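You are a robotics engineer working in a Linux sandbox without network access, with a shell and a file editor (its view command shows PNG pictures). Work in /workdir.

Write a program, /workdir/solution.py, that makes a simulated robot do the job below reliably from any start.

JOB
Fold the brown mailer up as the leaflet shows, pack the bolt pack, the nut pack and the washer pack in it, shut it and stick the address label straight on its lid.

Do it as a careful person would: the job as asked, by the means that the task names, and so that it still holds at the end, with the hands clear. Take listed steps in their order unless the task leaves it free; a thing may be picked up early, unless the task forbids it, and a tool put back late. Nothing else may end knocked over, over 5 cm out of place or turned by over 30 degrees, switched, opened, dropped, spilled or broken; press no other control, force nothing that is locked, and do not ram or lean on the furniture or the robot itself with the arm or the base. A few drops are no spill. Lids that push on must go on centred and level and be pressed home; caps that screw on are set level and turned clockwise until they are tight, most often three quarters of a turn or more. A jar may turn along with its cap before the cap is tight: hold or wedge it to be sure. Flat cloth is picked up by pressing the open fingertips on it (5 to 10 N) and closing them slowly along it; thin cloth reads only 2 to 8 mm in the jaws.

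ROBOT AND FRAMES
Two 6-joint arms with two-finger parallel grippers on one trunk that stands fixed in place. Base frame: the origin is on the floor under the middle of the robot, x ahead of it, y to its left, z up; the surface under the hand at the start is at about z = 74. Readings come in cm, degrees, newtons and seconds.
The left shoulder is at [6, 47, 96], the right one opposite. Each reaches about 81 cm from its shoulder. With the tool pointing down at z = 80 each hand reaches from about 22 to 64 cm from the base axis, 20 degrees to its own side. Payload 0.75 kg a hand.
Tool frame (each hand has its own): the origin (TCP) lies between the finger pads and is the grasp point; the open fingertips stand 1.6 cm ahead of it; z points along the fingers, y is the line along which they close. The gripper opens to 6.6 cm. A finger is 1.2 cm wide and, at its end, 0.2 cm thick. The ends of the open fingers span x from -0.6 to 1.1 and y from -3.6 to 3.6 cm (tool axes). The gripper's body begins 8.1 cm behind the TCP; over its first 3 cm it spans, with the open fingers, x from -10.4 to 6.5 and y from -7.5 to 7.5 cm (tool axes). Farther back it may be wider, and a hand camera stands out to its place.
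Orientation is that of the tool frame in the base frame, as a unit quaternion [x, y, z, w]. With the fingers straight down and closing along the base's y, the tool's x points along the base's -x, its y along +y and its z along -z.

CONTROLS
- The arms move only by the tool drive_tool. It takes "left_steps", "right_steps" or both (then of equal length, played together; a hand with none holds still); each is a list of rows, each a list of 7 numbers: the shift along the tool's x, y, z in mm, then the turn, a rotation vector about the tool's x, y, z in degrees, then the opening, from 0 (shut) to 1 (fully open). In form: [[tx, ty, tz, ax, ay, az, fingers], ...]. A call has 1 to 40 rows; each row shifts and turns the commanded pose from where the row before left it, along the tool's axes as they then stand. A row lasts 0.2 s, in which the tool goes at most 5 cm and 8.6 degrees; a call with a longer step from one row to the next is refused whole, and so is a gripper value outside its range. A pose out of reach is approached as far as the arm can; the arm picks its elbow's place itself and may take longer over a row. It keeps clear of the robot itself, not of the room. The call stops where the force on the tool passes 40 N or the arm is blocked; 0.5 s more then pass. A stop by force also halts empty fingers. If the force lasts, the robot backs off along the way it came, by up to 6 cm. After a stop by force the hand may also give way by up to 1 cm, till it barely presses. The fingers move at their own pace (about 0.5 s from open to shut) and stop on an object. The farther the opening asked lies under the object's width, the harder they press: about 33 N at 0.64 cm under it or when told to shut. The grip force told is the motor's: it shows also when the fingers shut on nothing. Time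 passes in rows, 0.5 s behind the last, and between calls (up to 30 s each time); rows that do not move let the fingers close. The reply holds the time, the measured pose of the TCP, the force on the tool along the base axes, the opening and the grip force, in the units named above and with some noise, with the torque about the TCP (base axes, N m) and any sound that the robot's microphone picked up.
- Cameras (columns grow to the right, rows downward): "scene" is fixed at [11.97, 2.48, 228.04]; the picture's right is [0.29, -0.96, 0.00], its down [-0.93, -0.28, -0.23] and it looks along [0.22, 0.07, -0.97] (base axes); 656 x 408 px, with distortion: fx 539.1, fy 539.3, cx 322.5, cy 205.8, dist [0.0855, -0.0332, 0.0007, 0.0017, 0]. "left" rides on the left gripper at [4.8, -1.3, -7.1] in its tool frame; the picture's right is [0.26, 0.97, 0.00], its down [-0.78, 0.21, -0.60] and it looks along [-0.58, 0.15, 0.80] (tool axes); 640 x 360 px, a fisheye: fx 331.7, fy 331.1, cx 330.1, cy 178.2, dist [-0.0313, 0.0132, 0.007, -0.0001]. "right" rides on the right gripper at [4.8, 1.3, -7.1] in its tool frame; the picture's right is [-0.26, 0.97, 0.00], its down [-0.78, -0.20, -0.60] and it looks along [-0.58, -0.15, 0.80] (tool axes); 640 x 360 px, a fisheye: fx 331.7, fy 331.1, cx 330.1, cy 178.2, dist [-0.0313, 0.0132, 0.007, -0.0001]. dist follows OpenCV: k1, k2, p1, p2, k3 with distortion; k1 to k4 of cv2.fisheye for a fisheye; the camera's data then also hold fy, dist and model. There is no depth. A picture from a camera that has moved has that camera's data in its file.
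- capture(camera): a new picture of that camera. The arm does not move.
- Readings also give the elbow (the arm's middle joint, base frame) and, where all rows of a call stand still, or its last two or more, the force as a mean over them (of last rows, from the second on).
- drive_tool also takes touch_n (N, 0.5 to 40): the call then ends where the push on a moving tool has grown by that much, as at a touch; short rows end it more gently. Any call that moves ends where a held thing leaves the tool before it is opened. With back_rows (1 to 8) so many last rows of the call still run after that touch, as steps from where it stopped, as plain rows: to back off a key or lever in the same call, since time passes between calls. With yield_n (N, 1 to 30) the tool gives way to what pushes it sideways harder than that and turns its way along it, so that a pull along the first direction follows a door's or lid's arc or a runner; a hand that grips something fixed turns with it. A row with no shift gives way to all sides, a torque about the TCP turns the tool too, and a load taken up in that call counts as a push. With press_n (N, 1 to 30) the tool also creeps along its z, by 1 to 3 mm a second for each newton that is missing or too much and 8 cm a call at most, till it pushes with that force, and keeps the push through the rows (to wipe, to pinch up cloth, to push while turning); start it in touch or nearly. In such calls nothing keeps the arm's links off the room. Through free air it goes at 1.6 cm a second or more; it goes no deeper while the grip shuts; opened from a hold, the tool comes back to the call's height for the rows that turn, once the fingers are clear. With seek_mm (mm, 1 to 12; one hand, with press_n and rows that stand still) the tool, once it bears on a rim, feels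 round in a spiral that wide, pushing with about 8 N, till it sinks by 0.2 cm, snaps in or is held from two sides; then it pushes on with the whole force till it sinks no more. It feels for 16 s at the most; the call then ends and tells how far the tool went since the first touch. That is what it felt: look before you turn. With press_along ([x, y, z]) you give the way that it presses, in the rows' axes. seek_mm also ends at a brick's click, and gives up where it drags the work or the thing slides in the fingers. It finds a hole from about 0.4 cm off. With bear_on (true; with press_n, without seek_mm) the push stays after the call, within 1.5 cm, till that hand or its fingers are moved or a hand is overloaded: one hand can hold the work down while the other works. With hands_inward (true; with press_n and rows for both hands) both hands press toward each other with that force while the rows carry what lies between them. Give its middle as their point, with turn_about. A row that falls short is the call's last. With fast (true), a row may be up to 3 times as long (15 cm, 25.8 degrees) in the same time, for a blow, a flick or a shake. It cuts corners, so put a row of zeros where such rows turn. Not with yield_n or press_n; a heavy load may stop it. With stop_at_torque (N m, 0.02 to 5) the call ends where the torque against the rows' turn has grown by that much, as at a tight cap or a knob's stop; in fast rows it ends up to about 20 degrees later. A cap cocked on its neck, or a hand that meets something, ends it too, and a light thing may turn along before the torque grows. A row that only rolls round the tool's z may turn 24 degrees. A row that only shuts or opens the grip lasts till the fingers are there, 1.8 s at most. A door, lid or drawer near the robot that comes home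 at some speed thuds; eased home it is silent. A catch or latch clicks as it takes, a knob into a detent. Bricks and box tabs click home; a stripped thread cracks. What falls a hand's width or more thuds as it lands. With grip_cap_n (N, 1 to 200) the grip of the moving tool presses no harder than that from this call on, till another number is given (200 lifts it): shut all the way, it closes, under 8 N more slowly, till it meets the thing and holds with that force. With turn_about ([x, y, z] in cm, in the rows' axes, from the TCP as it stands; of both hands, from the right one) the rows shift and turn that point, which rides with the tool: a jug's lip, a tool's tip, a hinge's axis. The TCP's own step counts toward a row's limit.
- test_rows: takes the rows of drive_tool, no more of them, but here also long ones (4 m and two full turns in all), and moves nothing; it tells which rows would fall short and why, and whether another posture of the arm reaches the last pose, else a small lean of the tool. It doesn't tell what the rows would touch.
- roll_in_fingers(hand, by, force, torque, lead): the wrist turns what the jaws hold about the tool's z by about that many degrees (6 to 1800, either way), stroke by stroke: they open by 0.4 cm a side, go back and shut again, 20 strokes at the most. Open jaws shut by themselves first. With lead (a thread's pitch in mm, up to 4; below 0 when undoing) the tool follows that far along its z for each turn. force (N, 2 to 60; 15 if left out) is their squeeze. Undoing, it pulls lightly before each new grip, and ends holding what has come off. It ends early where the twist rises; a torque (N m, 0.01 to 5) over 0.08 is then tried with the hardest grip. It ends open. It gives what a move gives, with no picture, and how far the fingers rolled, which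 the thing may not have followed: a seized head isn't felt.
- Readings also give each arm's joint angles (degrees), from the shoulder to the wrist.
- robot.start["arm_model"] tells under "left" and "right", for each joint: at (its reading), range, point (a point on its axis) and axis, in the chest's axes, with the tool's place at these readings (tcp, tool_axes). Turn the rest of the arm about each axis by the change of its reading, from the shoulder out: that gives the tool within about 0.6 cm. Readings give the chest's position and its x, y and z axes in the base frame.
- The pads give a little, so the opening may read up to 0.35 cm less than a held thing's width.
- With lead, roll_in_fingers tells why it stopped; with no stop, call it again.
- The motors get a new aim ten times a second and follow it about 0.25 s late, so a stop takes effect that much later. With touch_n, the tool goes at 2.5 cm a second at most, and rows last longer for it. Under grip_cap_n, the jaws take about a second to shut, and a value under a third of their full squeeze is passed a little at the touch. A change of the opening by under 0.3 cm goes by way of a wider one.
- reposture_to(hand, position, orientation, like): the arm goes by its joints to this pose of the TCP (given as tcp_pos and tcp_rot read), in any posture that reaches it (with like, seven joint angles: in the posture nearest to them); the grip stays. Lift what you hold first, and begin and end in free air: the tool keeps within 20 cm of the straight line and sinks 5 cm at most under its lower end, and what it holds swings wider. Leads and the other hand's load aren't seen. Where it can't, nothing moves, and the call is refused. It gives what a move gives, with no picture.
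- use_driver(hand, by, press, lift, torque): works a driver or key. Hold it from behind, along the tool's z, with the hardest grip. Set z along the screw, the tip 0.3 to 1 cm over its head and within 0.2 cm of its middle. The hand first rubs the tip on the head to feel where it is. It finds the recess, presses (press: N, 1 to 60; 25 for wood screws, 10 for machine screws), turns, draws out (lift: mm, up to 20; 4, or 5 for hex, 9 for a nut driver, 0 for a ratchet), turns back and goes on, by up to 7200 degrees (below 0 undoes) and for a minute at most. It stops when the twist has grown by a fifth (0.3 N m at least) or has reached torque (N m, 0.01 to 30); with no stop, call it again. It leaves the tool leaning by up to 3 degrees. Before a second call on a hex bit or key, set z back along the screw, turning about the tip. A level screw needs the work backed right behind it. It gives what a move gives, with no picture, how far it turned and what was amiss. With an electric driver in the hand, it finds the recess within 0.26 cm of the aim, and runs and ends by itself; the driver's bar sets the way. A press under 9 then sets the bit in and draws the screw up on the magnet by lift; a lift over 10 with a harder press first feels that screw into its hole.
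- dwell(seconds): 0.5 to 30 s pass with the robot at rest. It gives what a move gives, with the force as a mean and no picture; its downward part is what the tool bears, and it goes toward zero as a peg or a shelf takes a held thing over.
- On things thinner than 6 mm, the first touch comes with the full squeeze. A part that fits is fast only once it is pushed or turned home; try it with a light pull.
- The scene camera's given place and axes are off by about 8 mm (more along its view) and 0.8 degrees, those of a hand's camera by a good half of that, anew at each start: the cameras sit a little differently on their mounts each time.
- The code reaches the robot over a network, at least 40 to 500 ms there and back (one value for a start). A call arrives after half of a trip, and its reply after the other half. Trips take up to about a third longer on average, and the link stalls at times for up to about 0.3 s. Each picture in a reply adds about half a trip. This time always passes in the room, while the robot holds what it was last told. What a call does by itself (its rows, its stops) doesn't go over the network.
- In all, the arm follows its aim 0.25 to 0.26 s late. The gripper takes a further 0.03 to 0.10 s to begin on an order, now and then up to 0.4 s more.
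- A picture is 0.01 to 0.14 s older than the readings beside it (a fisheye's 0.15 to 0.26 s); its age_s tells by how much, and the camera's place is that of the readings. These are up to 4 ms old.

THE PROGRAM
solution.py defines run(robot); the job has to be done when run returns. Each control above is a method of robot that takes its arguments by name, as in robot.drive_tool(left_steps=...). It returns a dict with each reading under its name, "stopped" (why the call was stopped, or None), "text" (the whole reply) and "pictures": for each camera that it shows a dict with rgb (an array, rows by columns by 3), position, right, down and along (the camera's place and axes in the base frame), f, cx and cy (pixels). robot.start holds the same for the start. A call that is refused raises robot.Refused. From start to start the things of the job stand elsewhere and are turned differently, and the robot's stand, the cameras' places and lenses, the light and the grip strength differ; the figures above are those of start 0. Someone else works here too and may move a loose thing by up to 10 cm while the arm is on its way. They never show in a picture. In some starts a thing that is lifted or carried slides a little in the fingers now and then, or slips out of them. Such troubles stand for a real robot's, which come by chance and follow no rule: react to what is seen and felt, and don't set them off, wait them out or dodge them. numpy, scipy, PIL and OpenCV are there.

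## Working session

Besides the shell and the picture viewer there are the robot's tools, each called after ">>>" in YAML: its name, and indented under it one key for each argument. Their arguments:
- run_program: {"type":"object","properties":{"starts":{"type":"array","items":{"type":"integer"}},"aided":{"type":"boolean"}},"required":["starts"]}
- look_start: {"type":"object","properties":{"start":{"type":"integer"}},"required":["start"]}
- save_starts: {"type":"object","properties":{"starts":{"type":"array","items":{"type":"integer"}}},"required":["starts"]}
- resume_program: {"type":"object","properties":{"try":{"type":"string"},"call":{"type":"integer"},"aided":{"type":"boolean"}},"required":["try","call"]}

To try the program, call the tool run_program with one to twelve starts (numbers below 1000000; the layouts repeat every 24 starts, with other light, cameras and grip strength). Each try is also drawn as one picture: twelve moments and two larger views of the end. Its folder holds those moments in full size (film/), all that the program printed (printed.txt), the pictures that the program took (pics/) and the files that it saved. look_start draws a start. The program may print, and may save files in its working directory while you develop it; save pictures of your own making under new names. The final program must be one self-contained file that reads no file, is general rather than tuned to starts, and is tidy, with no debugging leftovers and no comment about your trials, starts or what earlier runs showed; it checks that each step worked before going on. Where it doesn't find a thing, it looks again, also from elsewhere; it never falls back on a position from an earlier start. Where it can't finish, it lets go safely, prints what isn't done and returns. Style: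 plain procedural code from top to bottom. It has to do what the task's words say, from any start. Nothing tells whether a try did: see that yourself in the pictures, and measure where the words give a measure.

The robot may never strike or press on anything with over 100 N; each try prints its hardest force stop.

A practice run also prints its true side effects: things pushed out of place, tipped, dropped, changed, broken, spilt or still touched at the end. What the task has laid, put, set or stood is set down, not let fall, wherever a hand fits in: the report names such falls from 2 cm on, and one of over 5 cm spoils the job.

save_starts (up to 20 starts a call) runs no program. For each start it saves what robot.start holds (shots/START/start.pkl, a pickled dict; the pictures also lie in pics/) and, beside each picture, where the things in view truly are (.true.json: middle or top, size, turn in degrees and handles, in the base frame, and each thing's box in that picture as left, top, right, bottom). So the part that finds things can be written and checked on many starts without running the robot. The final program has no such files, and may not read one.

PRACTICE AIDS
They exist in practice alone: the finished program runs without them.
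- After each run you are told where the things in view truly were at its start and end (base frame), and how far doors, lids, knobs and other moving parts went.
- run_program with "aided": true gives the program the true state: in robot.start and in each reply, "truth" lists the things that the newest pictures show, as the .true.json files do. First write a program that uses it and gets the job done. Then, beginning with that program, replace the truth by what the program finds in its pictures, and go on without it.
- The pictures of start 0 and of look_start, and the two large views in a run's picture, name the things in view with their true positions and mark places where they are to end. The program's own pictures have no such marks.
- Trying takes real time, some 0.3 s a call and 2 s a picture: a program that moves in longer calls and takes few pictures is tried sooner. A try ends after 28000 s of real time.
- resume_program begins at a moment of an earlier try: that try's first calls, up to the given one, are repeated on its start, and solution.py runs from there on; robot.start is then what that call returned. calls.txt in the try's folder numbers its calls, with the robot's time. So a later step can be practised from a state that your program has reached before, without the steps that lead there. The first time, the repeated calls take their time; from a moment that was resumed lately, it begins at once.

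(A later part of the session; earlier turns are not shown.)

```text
shut the lid: the flap missed the tray
shut the lid: the flap missed the tray
shut the lid: the right hand cannot reach [50.8  1.6 90.1]
shut the lid: the right hand cannot reach [50.3  1.8 89.3]
Stopped (could not shut the lid). Not done: shut the mailer, stick the label on.

start 143: the program ran to its end; ended at 1144 s after 595 calls; force stops 1, the hardest at 40 N; side effects: none; picture: runs/081_start143/film.png
truly, at the start (base frame, cm): brown mailer middle [52.3, -4.5, 74.1], turned 98.0 degrees; bolt pack middle [57.0, 23.7, 75.0], turned 5.0 degrees; brown mailer inside top [51.9, -4.6, 74.3], turned 98.0 degrees; nut pack middle [52.2, 31.9, 74.9], turned -124.0 degrees; washer pack middle [62.0, 15.7, 74.9], turned -20.0 degrees; address label middle [51.4, -34.0, 81.5], turned -124.0 degrees; brown mailer left lid wing middle [38.5, -15.7, 74.1], turned to 0.0 degrees (shut 90.0, open 0.0); brown mailer left back ear middle [46.3, -15.9, 74.1], turned to 0.0 degrees (shut 90.0, open 0.0); brown mailer lid middle [37.3, -6.6, 74.1], turned to -0.0 degrees (shut 90.0, open 0.0); brown mailer back wall middle [44.7, -5.6, 74.1], turned to -0.0 degrees (shut 90.0, open 0.0); brown mailer tuck flap middle [30.3, -7.5, 74.1], turned to -0.0 degrees (shut 90.0, open 0.0); brown mailer left outer wall middle [53.8, -15.5, 74.1], turned to -0.0 degrees (shut 90.0, open 0.0); brown mailer left wall top middle [54.2, -18.3, 74.1], turned to -0.0 degrees (shut 90.0, open 0.0); brown mailer left inner wall middle [54.6, -21.0, 74.1], turned to -0.0 degrees (shut 90.0, open 0.0); brown mailer right lid wing middle [36.0, 2.6, 74.1], turned to 0.0 degrees (shut 90.0, open 0.0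); brown mailer right back ear middle [43.5, 4.8, 74.1], turned to 0.0 degrees (shut 90.0, open 0.0)
truly, at the end (base frame, cm): brown mailer middle [43.9, 1.2, 74.1], turned -91.0 degrees; address label middle [44.0, 1.1, 79.1], turned -90.0 degrees; label feeder middle [55.1, -36.5, 77.7], turned -124.0 degrees; brown mailer left wall top middle [44.0, 9.5, 79.2], turned to 81.7 degrees (shut 90.0, open 0.0); brown mailer right wall top middle [43.7, -7.0, 79.1], turned to 93.9 degrees (shut 90.0, open 0.0); brown mailer left front ear middle [40.8, 9.5, 76.7], turned to 89.4 degrees (shut 90.0, open 0.0); brown mailer left outer wall middle [44.0, 9.8, 76.7], turned to 89.5 degrees (shut 90.0, open 0.0); brown mailer left inner wall middle [44.0, 9.1, 76.8], turned to 97.4 degrees (shut 90.0, open 0.0); brown mailer left lid wing middle [44.1, 8.5, 77.1], turned to 96.4 degrees (shut 90.0, open 0.0); brown mailer right front ear middle [40.6, -7.0, 76.7], turned to 89.4 degrees (shut 90.0, open 0.0); brown mailer right outer wall middle [43.7, -7.4, 76.7], turned to 89.4 degrees (shut 90.0, open 0.0); brown mailer right inner wall middle [43.7, -6.7, 76.7], turned to 85.3 degrees (shut 90.0, open 0.0); brown mailer right lid wing middle [43.8, -6.0, 77.1], turned to 98.0 degrees (shut 90.0, open 0.0); brown mailer lid middle [44.0, 1.2, 78.9], turned to 91.9 degrees (shut 90.0, open 0.0); yellow refill tube middle [44.5, 61.7, 77.0], turned -76.0 degrees; brown mailer front wall middle [38.5, 1.3, 76.6], turned to 84.9 degrees (shut 90.0, open 0.0)
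truly, parts that move: brown mailer left lid wing turns from 90 (shut) to 0 (open) degrees: 0 at the start, -11.4 to 166 on the way, 96.4 at the end; brown mailer left back ear turns from 90 (shut) to 0 (open) degrees: 0 at the start, -3.3 to 150.6 on the way, 89.4 at the end; brown mailer lid turns from 90 (shut) to 0 (open) degrees: -0 at the start, -0.9 to 91.9 on the way, 91.9 at the end; brown mailer back wall turns from 90 (shut) to 0 (open) degrees: -0 at the start, -0 to 128.7 on the way, 90.7 at the end; brown mailer tuck flap turns from 90 (shut) to 0 (open) degrees: -0 at the start, -0 to 115.5 on the way, 87.3 at the end; brown mailer left outer wall turns from 90 (shut) to 0 (open) degrees: -0 at the start, -1 to 90.1 on the way, 89.5 at the end; brown mailer left wall top turns from 90 (shut) to 0 (open) degrees: -0 at the start, -0.2 to 98.2 on the way, 81.7 at the end; brown mailer left inner wall turns from 90 (shut) to 0 (open) degrees: -0 at the start, -0 to 111.7 on the way, 97.4 at the end
slide the blank to its place: stopped in row 19 (right hand): the force on the tool passed its limit at 40 N (the readings are from after the stop); the commanded pose is now the measured one
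The mailer is folded, packed, shut and labelled.
```

```bash
cd /workdir; ls runs/081_start123 runs/081_start123/film; ls runs/081_start123/pics | tail -12; tail -45 runs/081_start123/calls.txt | cut -c1-220
```

```text
runs/081_start123:
calls.txt
film
film.png
pics
printed.txt
solution.py

runs/081_start123/film:
00_0s.png
01_28s.png
02_78s.png
03_115s.png
04_161s.png
05_259s.png
06_361s.png
07_556s.png
08_653s.png
09_766s.png
10_949s.png
11_1121s.png
606_right.json
606_right.png
609_right.json
609_right.png
612_right.json
612_right.png
616_right.json
616_right.png
619_right.json
619_right.png
622_right.json
622_right.png
522 1049.5 s dwell
523 1049.8 s capture
524 1052.1 s drive_tool
525 1054.7 s reposture_to
526 1056.2 s dwell
527 1056.5 s capture
528 1058.8 s drive_tool
529 1060.0 s drive_tool
530 1061.3 s drive_tool
531 1062.5 s drive_tool
532 1064.2 s drive_tool
533 1065.8 s drive_tool
534 1067.0 s drive_tool
535 1070.1 s reposture_to
536 1071.5 s dwell
537 1071.9 s capture
538 1074.4 s reposture_to
539 1075.8 s dwell
540 1076.1 s capture
541 1079.1 s reposture_to
542 1080.6 s dwell
543 1080.9 s capture
544 1082.9 s drive_tool
545 1086.0 s reposture_to
546 1087.5 s dwell
547 1087.8 s capture
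548 1090.3 s reposture_to
549 1091.8 s dwell
550 1092.1 s capture
551 1094.8 s reposture_to
552 1096.3 s dwell
553 1096.6 s capture
554 1098.5 s drive_tool
555 1101.5 s reposture_to
556 1103.0 s dwell
557 1103.3 s capture
558 1105.5 s reposture_to
559 1106.9 s dwell
560 1107.2 s capture
561 1109.8 s reposture_to
562 1111.2 s dwell
563 1111.5 s capture
564 1115.7 s drive_tool
565 1118.3 s reposture_to
566 1120.5 s reposture_to
```

```bash
cd /workdir; cat src/40_model.py src/45_track.py
```

```text
# ---------------------------------------------------------------- the mailer as hinged panels

def panel_table():
    """Each panel: its parent, a point on its crease, the crease's axis and its corners in the flat blank."""
    def both(half):
        return half + [(-x, y) for x, y in half[::-1]]

    table = {'floor': (None, (0, 0), (0, 0), both([(8.58, -5.15), (8.58, 5.15)])),
             'front': ('floor', (0, -5.15), (-1, 0), both([(8.25, -10.15), (8.25, -5.15)])),
             'back': ('floor', (0, 5.15), (1, 0), both([(8.25, 5.15), (8.25, 10.15)])),
             'lid': ('back', (0, 10.15), (1, 0), both([(7.5, 10.15), (7.5, 20.15)])),
             'flap': ('lid', (0, 20.15), (1, 0), both([(7.07, 20.15), (7.07, 22.7), (6.85, 23.4), (6.4, 24.0), (5.8, 24.37), (5.1, 24.5)]))}
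    ear = [(8.25, 5.45), (12.55, 5.45), (12.92, 5.9), (12.92, 8.4), (10.5, 9.8), (8.25, 9.97)]
    wing = [(7.47, 10.25), (8.2, 10.45), (8.9, 10.87), (9.7, 11.6), (10.6, 12.9), (11.25, 14.0), (11.6, 14.85), (11.6, 18.13), (7.47, 19.47)]
    for side, s in (('left', -1), ('right', 1)):
        for name, parent, crease, corners in (
                (' front ear', 'front', 8.24, [(x, -y) for x, y in ear]), (' back ear', 'back', 8.24, ear), (' wing', 'lid', 7.47, wing),
                (' outer', 'floor', 8.58, [(8.58, -5.32), (13.58, -5.32), (13.58, 5.32), (8.58, 5.32)]),
                (' top', side + ' outer', 13.58, [(13.58, -4.92), (14.26, -4.92), (14.26, 4.92), (13.58, 4.92)]),
                (' inner', side + ' top', 14.26, [(14.26, -4.88), (19.05, -4.62), (19.05, 4.62), (14.26, 4.88)])):
            table[side + name] = (parent, (s * crease, 0), (0, -s), [(s * x, y) for x, y in corners])
    panels = {}
    for name, (parent, point, axis, corners) in table.items():
        corners = np.array(corners, float)
        along = np.roll(corners, -1, axis=0) - corners
        out = np.c_[along[:, 1], -along[:, 0]] / np.linalg.norm(along, axis=1, keepdims=True)
        out *= np.sign(out[0] @ (corners[0] - corners.mean(axis=0)))
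        panels[name] = dict(parent=parent, point=np.r_[point, CARD / 2], axis=np.r_[axis, 0.0], corners=corners, out=out,
                            reach=np.sum(out * corners, axis=1))
    return panels


PANELS = panel_table()
CREASES = list(PANELS)[1:]


def folded(angles):
    """For each panel, the turn and shift from the flat blank to the mailer's frame."""
    frames = {'floor': (np.eye(3), np.zeros(3))}
    for name in CREASES:
        panel = PANELS[name]
        R, p = frames[panel['parent']]
        turn = spin(angles[name] * panel['axis'])
        frames[name] = (R @ turn, p + R @ (panel['point'] - turn @ panel['point']))
    return frames


def on_panel(name, point, **changes):
    """Where a point of the flat blank lies in the mailer's frame, with some creases at other angles."""
    R, p = folded({**world['angles'], **changes})[name]
    return R @ np.asarray(point, float) + p


def mailer_pose(place=None):
    place = world['place'] if place is None else place
    return spin(place[2] * EZ), np.array([place[0], place[1], world['table']])


def panel_distances(points, angles=None):
    """How far each point of the base frame lies from each panel."""
    R, p = mailer_pose()
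    points = (points - p) @ R
    distances = {}
    for name, (R, p) in folded(angles or world['angles']).items():
        flat = (points - p) @ R
        beside = np.maximum(np.max(flat[:, :2] @ PANELS[name]['out'].T - PANELS[name]['reach'], axis=1), 0)
        distances[name] = np.hypot(beside, flat[:, 2] - CARD / 2) - CARD / 2
    return distances


# ---------------------------------------------------------------- room for the arms

FINGER_BALLS = np.array([(x, (inner + outer) / 2, z, (outer - inner) / 2) for z, low, high, inner, outer in (
    (1.5, -0.15, 0.6, 0.0, 0.3), (0.9, -0.3, 0.6, 0.05, 0.55), (0.1, -0.45, 0.6, 0.1, 0.85), (-0.9, -0.7, 0.65, 0.2, 1.3),
    (-2.1, -0.95, 0.7, 0.3, 1.75), (-3.7, -1.4, 0.8, 0.45, 2.3), (-5.3, -1.65, 1.45, 0.6, 2.5), (-6.8, -0.9, 0.9, 0.6, 2.5))
    for x in (low, (low + high) / 2, high)])
BODY_BALLS = np.array([(x, y, -8.7, 1.4) for x in (-0.7, 0.7) for y in np.linspace(-6.1, 6.1, 8)]
                      + [(x, y, -10.7, 2.5) for x in (-1.4, 0.3) for y in (-1.2, 1.2)]
                      + [(-5.5, 0, -11.5, 2.5), (-8.1, 0, -11.5, 2.5), (0, 0, -15, 3.8), (0, 0, -18, 4), (0, 0, -21, 4)])
TIP_BALLS = np.r_[0:12, len(FINGER_BALLS):len(FINGER_BALLS) + 12]


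def arm_balls(hand, q, gap):
    """Balls that fill the fingers, the gripper and the forearm: their middles and radii."""
    points, _, p, R = chain(hand, q)
    finger = FINGER_BALLS + [0, gap / 2, 0, 0]
    balls = np.vstack([finger, finger * [1, -1, 1, 1], BODY_BALLS, [(5.2, 1.3 * SIGN[hand], -8.4, 1.7), (3.2, 0, -9.5, 1.5)]])
    forearm = np.linspace(points[4], points[2], 8)[1:]
    return np.vstack([balls[:, :3] @ R.T + p, forearm]), np.r_[balls[:, 3], np.full(len(forearm), 3.8)]


def obstacle_distances(points):
    return {name: np.linalg.norm(np.maximum(np.abs((points - middle) @ axes) - half, 0), axis=1)
            for name, (middle, axes, half) in world['obstacles'].items()}


def clear_of_obstacles(hand, q, gap):
    centres, radii = arm_balls(hand, q, gap)
    return all(np.min(values - radii) > (2.7 if name == 'trunk' else 0.3) for name, values in obstacle_distances(centres).items())


def arms_apart(left, right):
    (a, a_radii), (b, b_radii) = arm_balls('left', left, 0.0), arm_balls('right', right, 0.0)
    return np.min(np.linalg.norm(a[:, None] - b, axis=2) - a_radii[:, None] - b_radii)


def room(hand, q, gap, tips=True, angles=None):
    """The least distance of an arm from the things round it, and which thing that is."""
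    centres, radii = arm_balls(hand, q, gap)
    other_centres, other_radii = arm_balls(OTHER[hand], arms[OTHER[hand]]['aim'], arms[OTHER[hand]]['opening'] * FULL_GAP)
    distances = {} if world['place'] is None else panel_distances(centres, angles)
    distances['table'] = centres[:, 2] - world['table']
    distances.update(obstacle_distances(centres))
    if not tips:
        for values in distances.values():
            values[TIP_BALLS] = 99
    distances['other arm'] = np.min(np.linalg.norm(centres[:, None] - other_centres, axis=2) - other_radii, axis=1)
    return min((np.min(values - radii), name) for name, values in distances.items())


# ---------------------------------------------------------------- seeing the mailer

def rim_table(spacing=0.8):
    """Points round every panel of the flat blank: the panel's number, the point and the way out of the panel."""
    rows = []
    for number, panel in enumerate(PANELS.values()):
        for first, last, out in zip(panel['corners'], np.roll(panel['corners'], -1, axis=0), panel['out']):
            count = max(1, round(np.linalg.norm(last - first) / spacing))
            rows += [(number, *(first + (k + 0.5) / count * (last - first)), CARD / 2, *out, 0) for k in range(count)]
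    rows = np.array(rows)
    return rows[:, 0].astype(int), rows[:, 1:4], rows[:, 4:]


RIM_PANELS, RIM_POINTS, RIM_OUT = rim_table()
FIRST_CREASE = 6                # a state holds x, y and yaw, a lift and two tilts, and then the creases' angles


def state_of(place, angles):
    return np.r_[place, 0, 0, 0, [angles[name] for name in CREASES]]


def panel_poses(state):
    """The turns and shifts that take the flat blank's panels to the base frame."""
    frames = folded(dict(zip(CREASES, state[FIRST_CREASE:]))).values()
    turn = spin(state[2] * EZ) @ spin([state[4], state[5], 0])
    return turn @ np.array([R for R, _ in frames]), np.array([p for _, p in frames]) @ turn.T + [*state[:2], world['table'] + state[3]]


def placed(poses, panels, points):
    return np.einsum('nij,nj->ni', poses[0][panels], points) + poses[1][panels]


def card_depths(poses, eye, rays, margin):
    """How far each ray runs before it meets card."""
    depths = np.full(len(rays), 999.0)
    for R, p, panel in zip(*poses, PANELS.values()):
        start, along = (eye - p) @ R, rays @ R
        depth = (CARD / 2 - start[2]) / (along[:, 2] + 1e-9)
        inside = np.max((start[:2] + depth[:, None] * along[:, :2]) @ panel['out'].T - panel['reach'], axis=1) < margin
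        depths = np.where(inside & (depth > 0), np.minimum(depths, depth), depths)
    return depths


def as_view(picture):
    """A picture with its camera's pose and the maps in which card is looked for."""
    r, g, b = np.moveaxis(cv2.GaussianBlur(picture['rgb'], (0, 0), 0.8), 2, 0)
    total = r + g + b + 20
    red, yellow = (r - g) / total, (g - b) / total
    card = (red > 0.028) & (yellow > 0.02) & (yellow < 0.17) & (total > 75)
    mat = (red < -0.04) & (yellow > 0) & (total > 90)
    pale = ~card & ~mat & (total > 430)
    eye, axes = camera_pose(picture)
    return dict(picture, eye=eye, axes=axes, red=red, light=np.log(total), card=card.astype(np.float32),
                robot=cv2.erode((~card & ~mat & ~pale).astype(np.float32), np.ones((3, 3), np.uint8)),
                votes=(card - 1.5 * mat - 1.0 * pale).astype(np.float32))


def pixels_in(view, points):
    return to_pixels(view, (points - view['eye']) @ view['axes'])


def sample(image, pixels):
    pixels = np.asarray(pixels, np.float32).reshape(len(pixels), -1, 2)
    return cv2.remap(image, pixels[..., 0], pixels[..., 1], cv2.INTER_LINEAR)


def contour(view, poses):
    """The points of the panels' rims at which the view should show card end, and how they lie in it."""
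    turns = poses[0][RIM_PANELS]
    out, normal = np.einsum('nij,nj->ni', turns, RIM_OUT), turns[:, :, 2]
    along = np.cross(normal, out)
    points = placed(poses, RIM_PANELS, RIM_POINTS)
    across = np.cross(along, points - view['eye'])
    across *= (np.sign(np.sum(across * out, axis=1)) / np.linalg.norm(across, axis=1))[:, None]
    face = CARD / 2 * np.sign(np.sum(across * normal, axis=1))[:, None]
    points = points + face * normal
    depth = np.linalg.norm(points - view['eye'], axis=1)
    rays = (points - view['eye']) / depth[:, None]
    hidden = card_depths(poses, view['eye'], rays, 0.1) < depth - 0.6
    beyond = card_depths(poses, view['eye'], rays + 0.25 * across / depth[:, None], 0.1)
    pixels, ahead, aside = (pixels_in(view, points + step) for step in (0, 0.1 * along, 0.1 * across))
    length = np.linalg.norm(ahead - pixels, axis=1) + 1e-6
    normals = (ahead - pixels)[:, ::-1] * [1, -1] / length[:, None]
    normals *= np.sign(np.sum(normals * (aside - pixels), axis=1))[:, None]
    keep = ~hidden & (beyond > depth + 0.9) & np.all((pixels > 4) & (pixels < np.array(view['card'].shape[::-1]) - 5), axis=1)
    return dict(panels=RIM_PANELS[keep], points=(RIM_POINTS + face * EZ)[keep], pixels=pixels[keep], normals=normals[keep],
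                length=8 * length[keep], on_card=beyond[keep] < 999)


def edges_near(view, rim, reach):
    """For each point of a contour: how far out the best edge within reach lies, how clear it is, and whether the robot hides the spot."""
    steps = np.arange(-reach - 3, reach + 4)
    spots = rim['pixels'][:, None] + steps[:, None] * rim['normals'][:, None]
    red, light, card, robot = (sample(view[name], spots) for name in ('red', 'light', 'card', 'robot'))
    redder, lighter = ((line[:, :-4] + line[:, 1:-3] - line[:, 3:-1] - line[:, 4:]) / 2 for line in (red, light))
    strength = np.where(rim['on_card'][:, None], np.abs(lighter) / 0.4, redder / 0.12 + np.maximum(-lighter, 0) * (red[:, 4:] > -0.03))
    strength = np.maximum(strength, 0) * card[:, :-4] * (1 - robot[:, 4:])
    best = 1 + np.argmax((np.tanh(strength) * (1 - 0.4 * (steps[2:-2] / (reach + 1)) ** 2))[:, 1:-1], axis=1)
    before, peak, after = (strength[np.arange(len(best)), best + k] for k in (-1, 0, 1))
    fine = np.clip(0.5 * (before - after) / np.minimum(before - 2 * peak + after, -1e-3), -0.7, 0.7)
    return steps[2:-2][best] + fine, np.tanh(peak), robot[:, reach:reach + 7].max(axis=1) > 0.5


def agreement(views, state):
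    """How well a state explains the views, and the share of its visible outline that lies on an edge."""
    poses, score, found, due = panel_poses(state), 0.0, 0.0, 1e-6
    for view in views:
        shape = np.zeros(view['votes'].shape, np.uint8)
        pixels = np.round(pixels_in(view, placed(poses, RIM_PANELS, RIM_POINTS))).astype(np.int32)
        for number in range(len(PANELS)):
            cv2.fillPoly(shape, [pixels[RIM_PANELS == number]], 1)
        score += cv2.mean(view['votes'], shape)[0] * cv2.countNonZero(shape) / 8
        rim = contour(view, poses)
        if len(rim['panels']):
            _, strength, hidden = edges_near(view, rim, 2)
            score += np.sum((strength - 0.3) * rim['length'] * ~hidden)
            outline = rim['length'] * ~hidden * ~rim['on_card']
            found, due = found + outline @ (strength > 0.4), due + outline.sum()
    return score, found / max(due, 200)


def refine(views, state, centre, spread, reaches=(14, 8, 5, 3)):
    """Draw the state's contours onto the edges near them, and a wall that is held into the fingers."""
    grips = [(list(PANELS).index(arms[hand]['wall']), tool_pose(hand)[0] + tool_pose(hand)[1] @ fingertip()) for hand in HANDS if holds(hand)]
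    for reach in reaches:
        poses, matches = panel_poses(state), []
        for view in views:
            rim = contour(view, poses)
            if len(rim['panels']):
                offsets, strength, hidden = edges_near(view, rim, reach)
                weight = 0.01 * rim['length'] * strength ** 2 * (strength > 0.3) * ~hidden * np.where(rim['on_card'], 0.4, 1.0)
                matches.append((view, rim, offsets, weight))

        def misses(x):
            poses = panel_poses(x)
            edges = [np.sum((pixels_in(view, placed(poses, rim['panels'], rim['points'])) - rim['pixels']) * rim['normals'], axis=1) - offsets
                     for view, rim, offsets, _ in matches]
            return np.concatenate(edges + [[4 * ((tip - poses[1][wall]) @ poses[0][wall][:, 2] - CARD / 2) for wall, tip in grips]])

        if matches:
            weights = np.concatenate([match[3] for match in matches] + [np.full(len(grips), 4.0)])
            state = robust_fit(misses, state, spread, [0.5 + 0.2 * reach], centre, weights)
    return state


def search_place(view, state):
    """The few places within a hand's reach of this state at which its shape best covers card in the view."""
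    poses = panel_poses(state)
    middles = np.array([np.r_[panel['corners'].mean(axis=0), CARD / 2] for panel in PANELS.values()])[RIM_PANELS]
    inner = placed(poses, RIM_PANELS, RIM_POINTS + 0.25 * (middles - RIM_POINTS))[::4]
    outer = placed(poses, RIM_PANELS, RIM_POINTS + 1.5 * RIM_OUT)
    rays = (outer - view['eye']) / np.linalg.norm(outer - view['eye'], axis=1, keepdims=True)
    outer = outer[card_depths(poses, view['eye'], rays, 0.8) == 999][::2]
    points = np.vstack([inner, outer]) - [*state[:2], 0]
    weights = np.r_[np.full(len(inner), 1 / len(inner)), np.full(len(outer), -0.6 / max(1, len(outer)))]
    shifts = np.array([(x, y, 0) for x in np.arange(-13, 13.1, 1.3) for y in np.arange(-13, 13.1, 1.3)]) + [*state[:2], 0]
    votes, rated = cv2.blur(view['votes'], (7, 7)), []
    for turn in np.arange(-48, 49, 8):
        scores = sample(votes, pixels_in(view, shifts[:, None] + points @ spin(turn * EZ).T)) @ weights
        rated.append((scores.max(), np.r_[shifts[np.argmax(scores), :2], state[2] + turn, state[3:]]))
    return [found for _, found in sorted(rated, key=lambda pair: -pair[0])[:3]]


def crease_spreads(angles, worked):
    return [15.0 if name in worked else 1.2 if abs(angles[name]) < 8 else 3.0 for name in CREASES]


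def track(pictures, worked=(), guesses=(), search=True):
    """The state that best explains the pictures, and how much of its outline they bear out.

    The creases that were worked on are tried at all angles; the guesses are other sets of angles to start from."""
    views, angles = [as_view(picture) for picture in pictures], world['angles']
    known = state_of(world['place'], {name: angle if abs(angle) >= 8 or name in worked else 0.0 for name, angle in angles.items()})
    spread = np.r_[2.0, 2.0, 8.0, 0.12, 0.5, 0.5, crease_spreads(angles, worked)]

    def best_of(starts):
        fits = [refine(views, start, start, spread) for start in starts]
        return max(((*agreement(views, fit), fit) for fit in fits), key=lambda rated: rated[0])

    def with_angles(state, changes):
        return state_of(state[:3], {**dict(zip(CREASES, known[FIRST_CREASE:])), **changes})

    best = best_of([known] + [with_angles(known, guess) for guess in guesses])
    if search and best[1] < 0.75:
        starts = [with_angles(place, guess) for place in search_place(views[0], known) for guess in ({}, *guesses)]
        best = max(best, best_of(starts), key=lambda rated: rated[0])
    for name in worked:
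        index, tries = FIRST_CREASE + CREASES.index(name), []
        for angle in np.arange(-4, 93 if name == 'lid' else 130, 4):
            tries.append(best[2].copy())
            tries[-1][index] = angle
        other = max(tries, key=lambda state: agreement(views, state)[0])
        if abs(other[index] - best[2][index]) > 4:
            other = best_of([with_angles(other, {crease: other[FIRST_CREASE + CREASES.index(crease)] for crease in worked})])
            best = other if other[0] > best[0] + 10 else best
    return best[2], best[1]
```

```bash
cd /workdir; for s in 123 139 142 127; do echo == $s; awk '{printf "%s:%s:%s ", $1,$2,substr($4,1,4)}' runs/081_start$s/calls.txt | tail -c 2600; echo; ls runs/081_start$s/pics/*.png | tail -42 | xargs -n1 basename | tr '\n' ' ' | sed 's/.png//g'; echo; done; head -c 900 runs/081_start139/pics/$(ls runs/081_start139/pics | tail -2 | head -1)
```

```text
== 123
:driv 398:755.3:driv 399:758.7:driv 400:760.0:driv 401:762.2:driv 402:763.6:dwel 403:764.0:capt 404:765.7:dwel 405:766.0:capt 406:767.3:driv 407:768.4:driv 408:769.7:driv 409:770.9:driv 410:772.2:driv 411:773.9:driv 412:777.5:driv 413:778.9:dwel 414:779.3:capt 415:782.1:repo 416:783.5:driv 417:785.7:repo 418:787.1:dwel 419:787.5:capt 420:789.8:driv 421:791.4:driv 422:793.1:driv 423:794.6:driv 424:797.6:repo 425:799.4:driv 426:805.9:driv 427:810.8:dwel 428:815.0:driv 429:816.6:driv 430:819.2:repo 431:820.6:dwel 432:821.0:capt 433:823.0:driv 434:826.6:repo 435:828.4:driv 436:836.1:driv 437:841.0:dwel 438:845.2:driv 439:846.9:driv 440:850.3:repo 441:851.7:dwel 442:852.1:capt 443:854.4:driv 444:856.8:repo 445:859.3:repo 446:860.7:driv 447:864.6:driv 448:869.5:dwel 449:872.1:driv 450:874.8:repo 451:876.3:dwel 452:876.6:capt 453:880.5:driv 454:881.8:driv 455:884.2:repo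 456:885.6:dwel 457:886.0:capt 458:888.3:driv 459:889.9:driv 460:891.6:driv 461:893.1:driv 462:897.4:repo 463:899.3:driv 464:900.5:driv 465:908.3:driv 466:913.1:dwel 467:917.4:driv 468:919.0:driv 469:922.5:repo 470:924.0:dwel 471:924.3:capt 472:926.6:driv 473:929.0:repo 474:931.3:repo 475:932.8:driv 476:934.0:driv 477:937.5:driv 478:942.3:dwel 479:945.0:driv 480:947.6:repo 481:949.1:dwel 482:949.4:capt 483:951.4:driv 484:955.5:repo 485:957.0:driv 486:958.6:driv 487:962.1:driv 488:963.7:driv 489:966.6:driv 490:967.9:driv 491:969.3:repo 492:970.7:dwel 493:971.0:capt 494:972.6:dwel 495:973.0:capt 496:975.6:driv 497:977.0:dwel 498:977.4:capt 499:981.3:driv 500:982.7:dwel 501:983.0:capt 502:988.0:driv 503:989.5:dwel 504:989.8:capt 505:994.3:driv 506:995.4:driv 507:998.0:driv 508:1022.0:driv 509:1024.7:driv 510:1028.3:repo 511:1030.2:driv 512:1032.8:driv 513:1035.1:repo 514:1036.3:driv 515:1038.4:repo 516:1039.8:dwel 517:1040.2:capt 518:1042.3:repo 519:1043.7:dwel 520:1044.0:capt 521:1048.0:repo 522:1049.5:dwel 523:1049.8:capt 524:1052.1:driv 525:1054.7:repo 526:1056.2:dwel 527:1056.5:capt 528:1058.8:driv 529:1060.0:driv 530:1061.3:driv 531:1062.5:driv 532:1064.2:driv 533:1065.8:driv 534:1067.0:driv 535:1070.1:repo 536:1071.5:dwel 537:1071.9:capt 538:1074.4:repo 539:1075.8:dwel 540:1076.1:capt 541:1079.1:repo 542:1080.6:dwel 543:1080.9:capt 544:1082.9:driv 545:1086.0:repo 546:1087.5:dwel 547:1087.8:capt 548:1090.3:repo 549:1091.8:dwel 550:1092.1:capt 551:1094.8:repo 552:1096.3:dwel 553:1096.6:capt 554:1098.5:driv 555:1101.5:repo 556:1103.0:dwel 557:1103.3:capt 558:1105.5:repo 559:1106.9:dwel 560:1107.2:capt 561:1109.8:repo 562:1111.2:dwel 563:1111.5:capt 564:1115.7:driv 565:1118.3:repo 566:1120.5:repo 
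376_left 382_left 388_right 391_left 399_right 401_left 408_left 411_right 417_left 425_right 427_left 437_left 440_right 446_left 455_right 458_left 467_left 472_right 486_left 496_left 507_left 512_left 527_right 539_right 550_left 552_left 555_left 558_left 561_left 575_right 578_right 581_right 585_left 595_right 598_right 602_right 606_right 609_right 612_right 616_right 619_right 622_right 
== 139
 447:780.6:repo 448:781.8:dwel 449:782.0:capt 450:784.0:driv 451:785.4:driv 452:786.8:driv 453:788.2:driv 454:792.3:repo 455:793.9:driv 456:801.7:driv 457:806.3:dwel 458:810.4:driv 459:812.2:driv 460:814.9:repo 461:816.1:dwel 462:816.2:capt 463:817.6:driv 464:819.9:repo 465:821.1:driv 466:824.8:driv 467:829.4:dwel 468:831.9:driv 469:834.2:repo 470:835.5:dwel 471:835.6:capt 472:837.1:driv 473:838.4:repo 474:839.7:repo 475:840.9:driv 476:842.4:driv 477:845.6:driv 478:847.0:driv 479:849.7:driv 480:851.4:driv 481:852.6:repo 482:853.8:dwel 483:853.9:capt 484:855.2:dwel 485:855.3:capt 486:857.2:driv 487:858.4:dwel 488:858.5:capt 489:860.2:driv 490:861.4:dwel 491:861.5:capt 492:865.4:driv 493:866.2:repo 494:867.0:repo 495:868.2:dwel 496:868.4:capt 497:871.0:driv 498:872.2:dwel 499:872.3:capt 500:876.1:driv 501:876.9:driv 502:877.8:driv 503:879.0:driv 504:880.4:repo 505:881.8:repo 506:883.0:dwel 507:883.1:capt 508:886.0:repo 509:887.2:dwel 510:887.3:capt 511:890.1:repo 512:891.3:dwel 513:891.4:capt 514:894.4:driv 515:896.2:repo 516:897.4:dwel 517:897.5:capt 518:899.1:driv 519:901.3:driv 520:902.2:driv 521:903.4:repo 522:904.6:dwel 523:904.7:capt 524:906.0:dwel 525:906.1:capt 526:909.8:driv 527:911.0:dwel 528:911.1:capt 529:914.0:driv 530:915.2:dwel 531:915.3:capt 532:918.1:driv 533:919.3:dwel 534:919.4:capt 535:920.9:driv 536:921.8:driv 537:922.9:driv 538:924.1:repo 539:925.3:repo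 540:926.5:dwel 541:926.6:capt 542:928.7:repo 543:930.0:dwel 544:930.1:capt 545:932.1:repo 546:933.3:dwel 547:933.4:capt 548:935.3:driv 549:937.1:repo 550:938.3:dwel 551:938.4:capt 552:940.0:driv 553:941.1:driv 554:942.7:driv 555:944.0:driv 556:945.0:repo 557:946.2:dwel 558:946.4:capt 559:947.6:dwel 560:947.8:capt 561:951.4:driv 562:952.6:dwel 563:952.8:capt 564:955.6:driv 565:956.9:dwel 566:957.0:capt 567:958.5:driv 568:960.7:driv 569:961.9:driv 570:963.0:repo 571:964.2:repo 572:965.4:dwel 573:965.5:capt 574:967.6:repo 575:968.9:dwel 576:969.0:capt 577:971.2:repo 578:972.4:dwel 579:972.5:capt 580:974.5:driv 581:976.2:repo 582:977.5:dwel 583:977.6:capt 584:979.2:driv 585:980.2:driv 586:981.4:driv 587:983.8:driv 588:984.6:driv 589:985.6:repo 590:986.8:dwel 591:986.9:capt 592:988.2:dwel 593:988.4:capt 594:992.0:driv 595:993.2:dwel 596:993.4:capt 597:995.7:driv 598:996.9:dwel 599:997.0:capt 600:1001.3:driv 601:1002.5:dwel 602:1002.6:capt 603:1006.3:driv 604:1007.1:driv 605:1008.0:driv 606:1009.4:driv 607:1010.8:repo 608:1012.2:repo 609:1013.4:dwel 610:1013.5:capt 611:1015.4:repo 612:1016.7:dwel 613:1016.8:capt 614:1020.0:repo 615:1021.2:dwel 616:1021.5:capt 617:1026.8:repo 618:1028.8:repo 
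458_right 472_left 484_left 495_left 500_left 514_right 524_right 536_left 538_left 541_left 544_left 549_left 552_left 561_right 564_right 567_right 571_right 577_left 579_left 582_left 585_left 588_left 596_right 599_right 602_right 606_right 613_left 615_left 618_left 621_left 628_right 631_right 635_right 639_right 647_left 649_left 652_left 655_left 658_left 666_right 669_right 672_right 
== 142
30:902.8:repo 531:904.4:driv 532:905.5:driv 533:913.0:driv 534:917.6:dwel 535:921.7:driv 536:923.0:driv 537:926.4:repo 538:927.6:dwel 539:927.7:capt 540:929.4:driv 541:931.5:repo 542:933.7:repo 543:935.0:driv 544:938.6:driv 545:943.2:dwel 546:945.7:driv 547:948.1:repo 548:949.3:dwel 549:949.4:capt 550:951.3:driv 551:956.1:repo 552:957.6:driv 553:959.0:driv 554:960.1:driv 555:963.3:driv 556:964.6:driv 557:965.5:repo 558:966.4:repo 559:967.2:repo 560:969.9:driv 561:971.0:driv 562:972.3:repo 563:973.5:dwel 564:973.6:capt 565:974.9:dwel 566:975.0:capt 567:978.2:driv 568:979.5:dwel 569:979.6:capt 570:982.0:driv 571:982.9:repo 572:984.1:repo 573:985.6:driv 574:986.8:dwel 575:986.9:capt 576:989.9:driv 577:991.1:dwel 578:991.2:capt 579:993.6:driv 580:994.8:dwel 581:995.0:capt 582:997.8:driv 583:999.1:dwel 584:999.2:capt 585:1001.8:driv 586:1003.0:dwel 587:1003.1:capt 588:1006.9:driv 589:1007.8:driv 590:1008.6:driv 591:1009.9:driv 592:1011.5:repo 593:1013.1:repo 594:1014.3:dwel 595:1014.5:capt 596:1016.6:repo 597:1017.8:dwel 598:1017.9:capt 599:1020.8:repo 600:1022.1:dwel 601:1022.2:capt 602:1025.4:driv 603:1027.2:repo 604:1028.4:dwel 605:1028.5:capt 606:1030.1:driv 607:1031.2:driv 608:1033.0:driv 609:1033.8:driv 610:1034.9:repo 611:1036.1:dwel 612:1036.2:capt 613:1037.5:dwel 614:1037.6:capt 615:1041.4:driv 616:1042.7:dwel 617:1042.8:capt 618:1045.1:driv 619:1046.4:dwel 620:1046.5:capt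 621:1049.6:driv 622:1050.8:dwel 623:1051.0:capt 624:1053.6:driv 625:1054.8:dwel 626:1054.9:capt 627:1058.7:driv 628:1059.5:driv 629:1060.4:driv 630:1061.7:driv 631:1063.2:repo 632:1064.6:repo 633:1065.9:dwel 634:1066.0:capt 635:1068.0:repo 636:1069.2:dwel 637:1069.3:capt 638:1072.5:repo 639:1073.7:dwel 640:1073.8:capt 641:1077.0:driv 642:1078.7:repo 643:1079.9:dwel 644:1080.0:capt 645:1081.6:driv 646:1082.7:driv 647:1084.5:driv 648:1085.3:driv 649:1086.3:repo 650:1087.5:dwel 651:1087.7:capt 652:1089.0:dwel 653:1089.1:capt 654:1092.7:driv 655:1094.0:dwel 656:1094.1:capt 657:1095.6:driv 658:1097.8:driv 659:1099.0:driv 660:1100.2:repo 661:1101.4:repo 662:1102.6:dwel 663:1102.7:capt 664:1104.6:repo 665:1105.8:dwel 666:1106.0:capt 667:1108.3:repo 668:1109.5:dwel 669:1109.6:capt 670:1111.5:driv 671:1113.4:repo 672:1114.6:dwel 673:1114.7:capt 674:1116.3:driv 675:1118.2:driv 676:1119.5:driv 677:1120.5:repo 678:1121.8:dwel 679:1121.9:capt 680:1123.2:dwel 681:1123.3:capt 682:1124.8:driv 683:1127.1:driv 684:1128.5:driv 685:1129.7:repo 686:1130.9:dwel 687:1131.0:capt 688:1132.8:repo 689:1134.0:dwel 690:1134.1:capt 691:1136.3:repo 692:1137.6:dwel 693:1137.7:capt 694:1142.0:repo 695:1144.2:repo 
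529_right 542_left 554_left 564_left 570_left 574_left 594_right 604_right 619_left 621_left 625_left 631_left 634_left 637_left 640_left 643_left 651_right 654_right 657_right 661_right 669_left 671_left 674_left 677_left 680_left 683_left 691_right 694_right 697_right 701_right 709_left 711_left 714_left 721_right 724_right 727_right 731_right 737_left 739_left 745_right 748_right 751_right 
== 127
repo 386:643.9:repo 387:645.1:dwel 388:645.2:capt 389:646.6:driv 390:649.3:driv 391:650.3:driv 392:653.1:driv 393:654.1:driv 394:656.3:driv 395:657.5:dwel 396:657.6:capt 397:659.0:dwel 398:659.1:capt 399:660.1:driv 400:660.9:driv 401:661.9:driv 402:663.0:driv 403:664.4:driv 404:667.9:driv 405:669.1:dwel 406:669.2:capt 407:671.7:repo 408:672.8:driv 409:674.7:repo 410:675.9:dwel 411:676.0:capt 412:678.0:driv 413:679.1:driv 414:680.5:driv 415:682.1:driv 416:683.3:driv 417:686.2:repo 418:687.8:driv 419:694.3:driv 420:698.9:dwel 421:703.0:driv 422:704.5:driv 423:706.3:repo 424:707.5:dwel 425:707.6:capt 426:709.8:driv 427:712.0:repo 428:714.3:repo 429:715.9:driv 430:723.5:driv 431:728.1:dwel 432:732.1:driv 433:733.5:driv 434:736.8:repo 435:738.0:dwel 436:738.1:capt 437:740.0:driv 438:742.3:repo 439:744.5:repo 440:745.7:driv 441:749.3:driv 442:754.0:dwel 443:756.4:driv 444:758.9:repo 445:760.1:dwel 446:760.3:capt 447:763.7:driv 448:764.8:driv 449:767.0:repo 450:768.2:dwel 451:768.4:capt 452:770.5:driv 453:771.9:driv 454:773.4:driv 455:774.6:driv 456:778.7:repo 457:780.3:driv 458:787.9:driv 459:792.5:dwel 460:796.5:driv 461:797.7:driv 462:801.0:repo 463:802.3:dwel 464:802.4:capt 465:804.5:driv 466:806.7:repo 467:808.9:repo 468:810.1:driv 469:813.4:driv 470:818.0:dwel 471:820.4:driv 472:822.9:repo 473:824.1:dwel 474:824.2:capt 475:826.1:driv 476:830.5:repo 477:831.7:driv 478:833.1:driv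 479:834.2:driv 480:837.5:driv 481:838.4:driv 482:839.4:driv 483:840.7:repo 484:841.5:repo 485:843.9:driv 486:845.4:driv 487:846.6:repo 488:847.8:dwel 489:847.9:capt 490:849.3:dwel 491:849.4:capt 492:851.1:driv 493:852.3:dwel 494:852.5:capt 495:854.2:driv 496:855.4:dwel 497:855.5:capt 498:858.7:driv 499:860.0:dwel 500:860.1:capt 501:863.3:driv 502:864.5:dwel 503:864.7:capt 504:868.1:driv 505:872.7:dwel 506:874.7:driv 507:875.7:driv 508:877.2:repo 509:878.5:dwel 510:878.6:capt 511:880.8:repo 512:882.0:dwel 513:882.1:capt 514:884.5:repo 515:885.8:dwel 516:885.9:capt 517:887.2:driv 518:890.8:repo 519:891.8:driv 520:892.8:driv 521:894.1:driv 522:895.1:driv 523:897.8:driv 524:899.4:driv 525:902.9:repo 526:904.1:dwel 527:904.2:capt 528:906.1:repo 529:907.5:repo 530:909.4:repo 531:910.8:driv 532:911.8:driv 533:913.0:driv 534:914.0:driv 535:915.3:dwel 536:915.4:capt 537:916.4:driv 538:917.4:driv 539:918.4:driv 540:919.4:driv 541:922.8:driv 542:924.3:driv 543:927.6:repo 544:929.0:driv 545:930.1:driv 546:931.1:driv 547:936.0:driv 548:940.1:driv 549:942.4:repo 550:951.2:driv 551:958.7:driv 552:960.5:driv 553:961.9:driv 554:963.9:repo 555:965.1:dwel 556:965.2:capt 557:967.2:repo 558:968.0:repo 
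300_left 314_left 327_left 344_left 357_left 364_left 369_right 372_left 382_right 384_left 391_left 394_right 400_left 403_right 406_left 415_right 417_left 426_left 429_right 435_left 444_right 446_left 454_left 459_right 474_left 486_left 496_left 502_left 515_right 526_right 542_left 544_left 547_left 550_left 553_left 556_left 563_right 566_right 569_right 581_left 592_left 613_left 
{"position": [44.73, -6.74, 105.03], "right": [-0.8089, -0.477, -0.3437], "down": [-0.5838, 0.7208, 0.3737], "along": [0.0695, 0.503, -0.8615], "f": 331.7, "cx": 330.1, "cy": 178.2, "fy": 331.1, "dist": [-0.0313, 0.0132, 0.007, -0.0001], "model": "fisheye", "age_s": 0.227}
```

View /workdir/runs/081_start123/film.png

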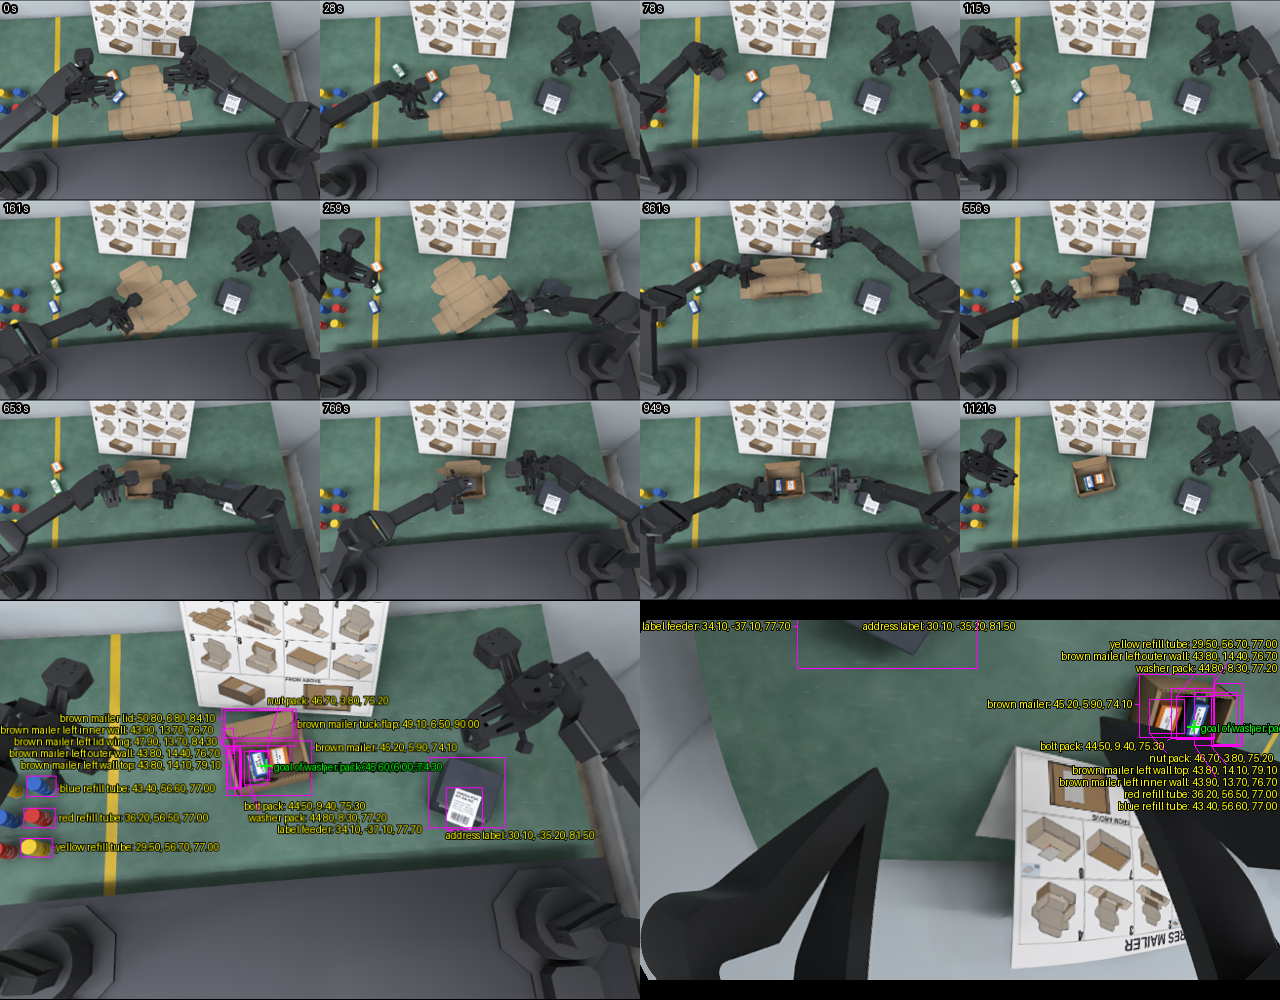

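```bash
cd /workdir; cat > /tmp/mont.py <<'E'
import sys, cv2, numpy as np
out=sys.argv[1]; cols=int(sys.argv[2]); ims=[]
for a in sys.argv[3:]:
    run,names=a.split(':')
    for n in names.split(','):
        import glob
        f=glob.glob('/workdir/runs/%s/pics/%s_*.png'%(run,n))[0]
        im=cv2.imread(f)
        im=np.clip((im/255.)**0.75*255,0,255).astype(np.uint8)
        im=cv2.resize(im,(480,270),interpolation=cv2.INTER_AREA)
        cv2.putText(im,run[-3:]+' '+n,(4,16),0,0.55,(0,255,255),2)
        ims.append(im)
while len(ims)%cols: ims.append(ims[0]*0)
cv2.imwrite(out,np.vstack([np.hstack(ims[i:i+cols]) for i in range(0,len(ims),cols)]))
E
python3 /tmp/mont.py /tmp/m.png 4 081_start123:550,555,558,561 081_start139:536,541,544,549,552 081_start142:621,625,631,634,637,640,643
```

```text
(no output)
```

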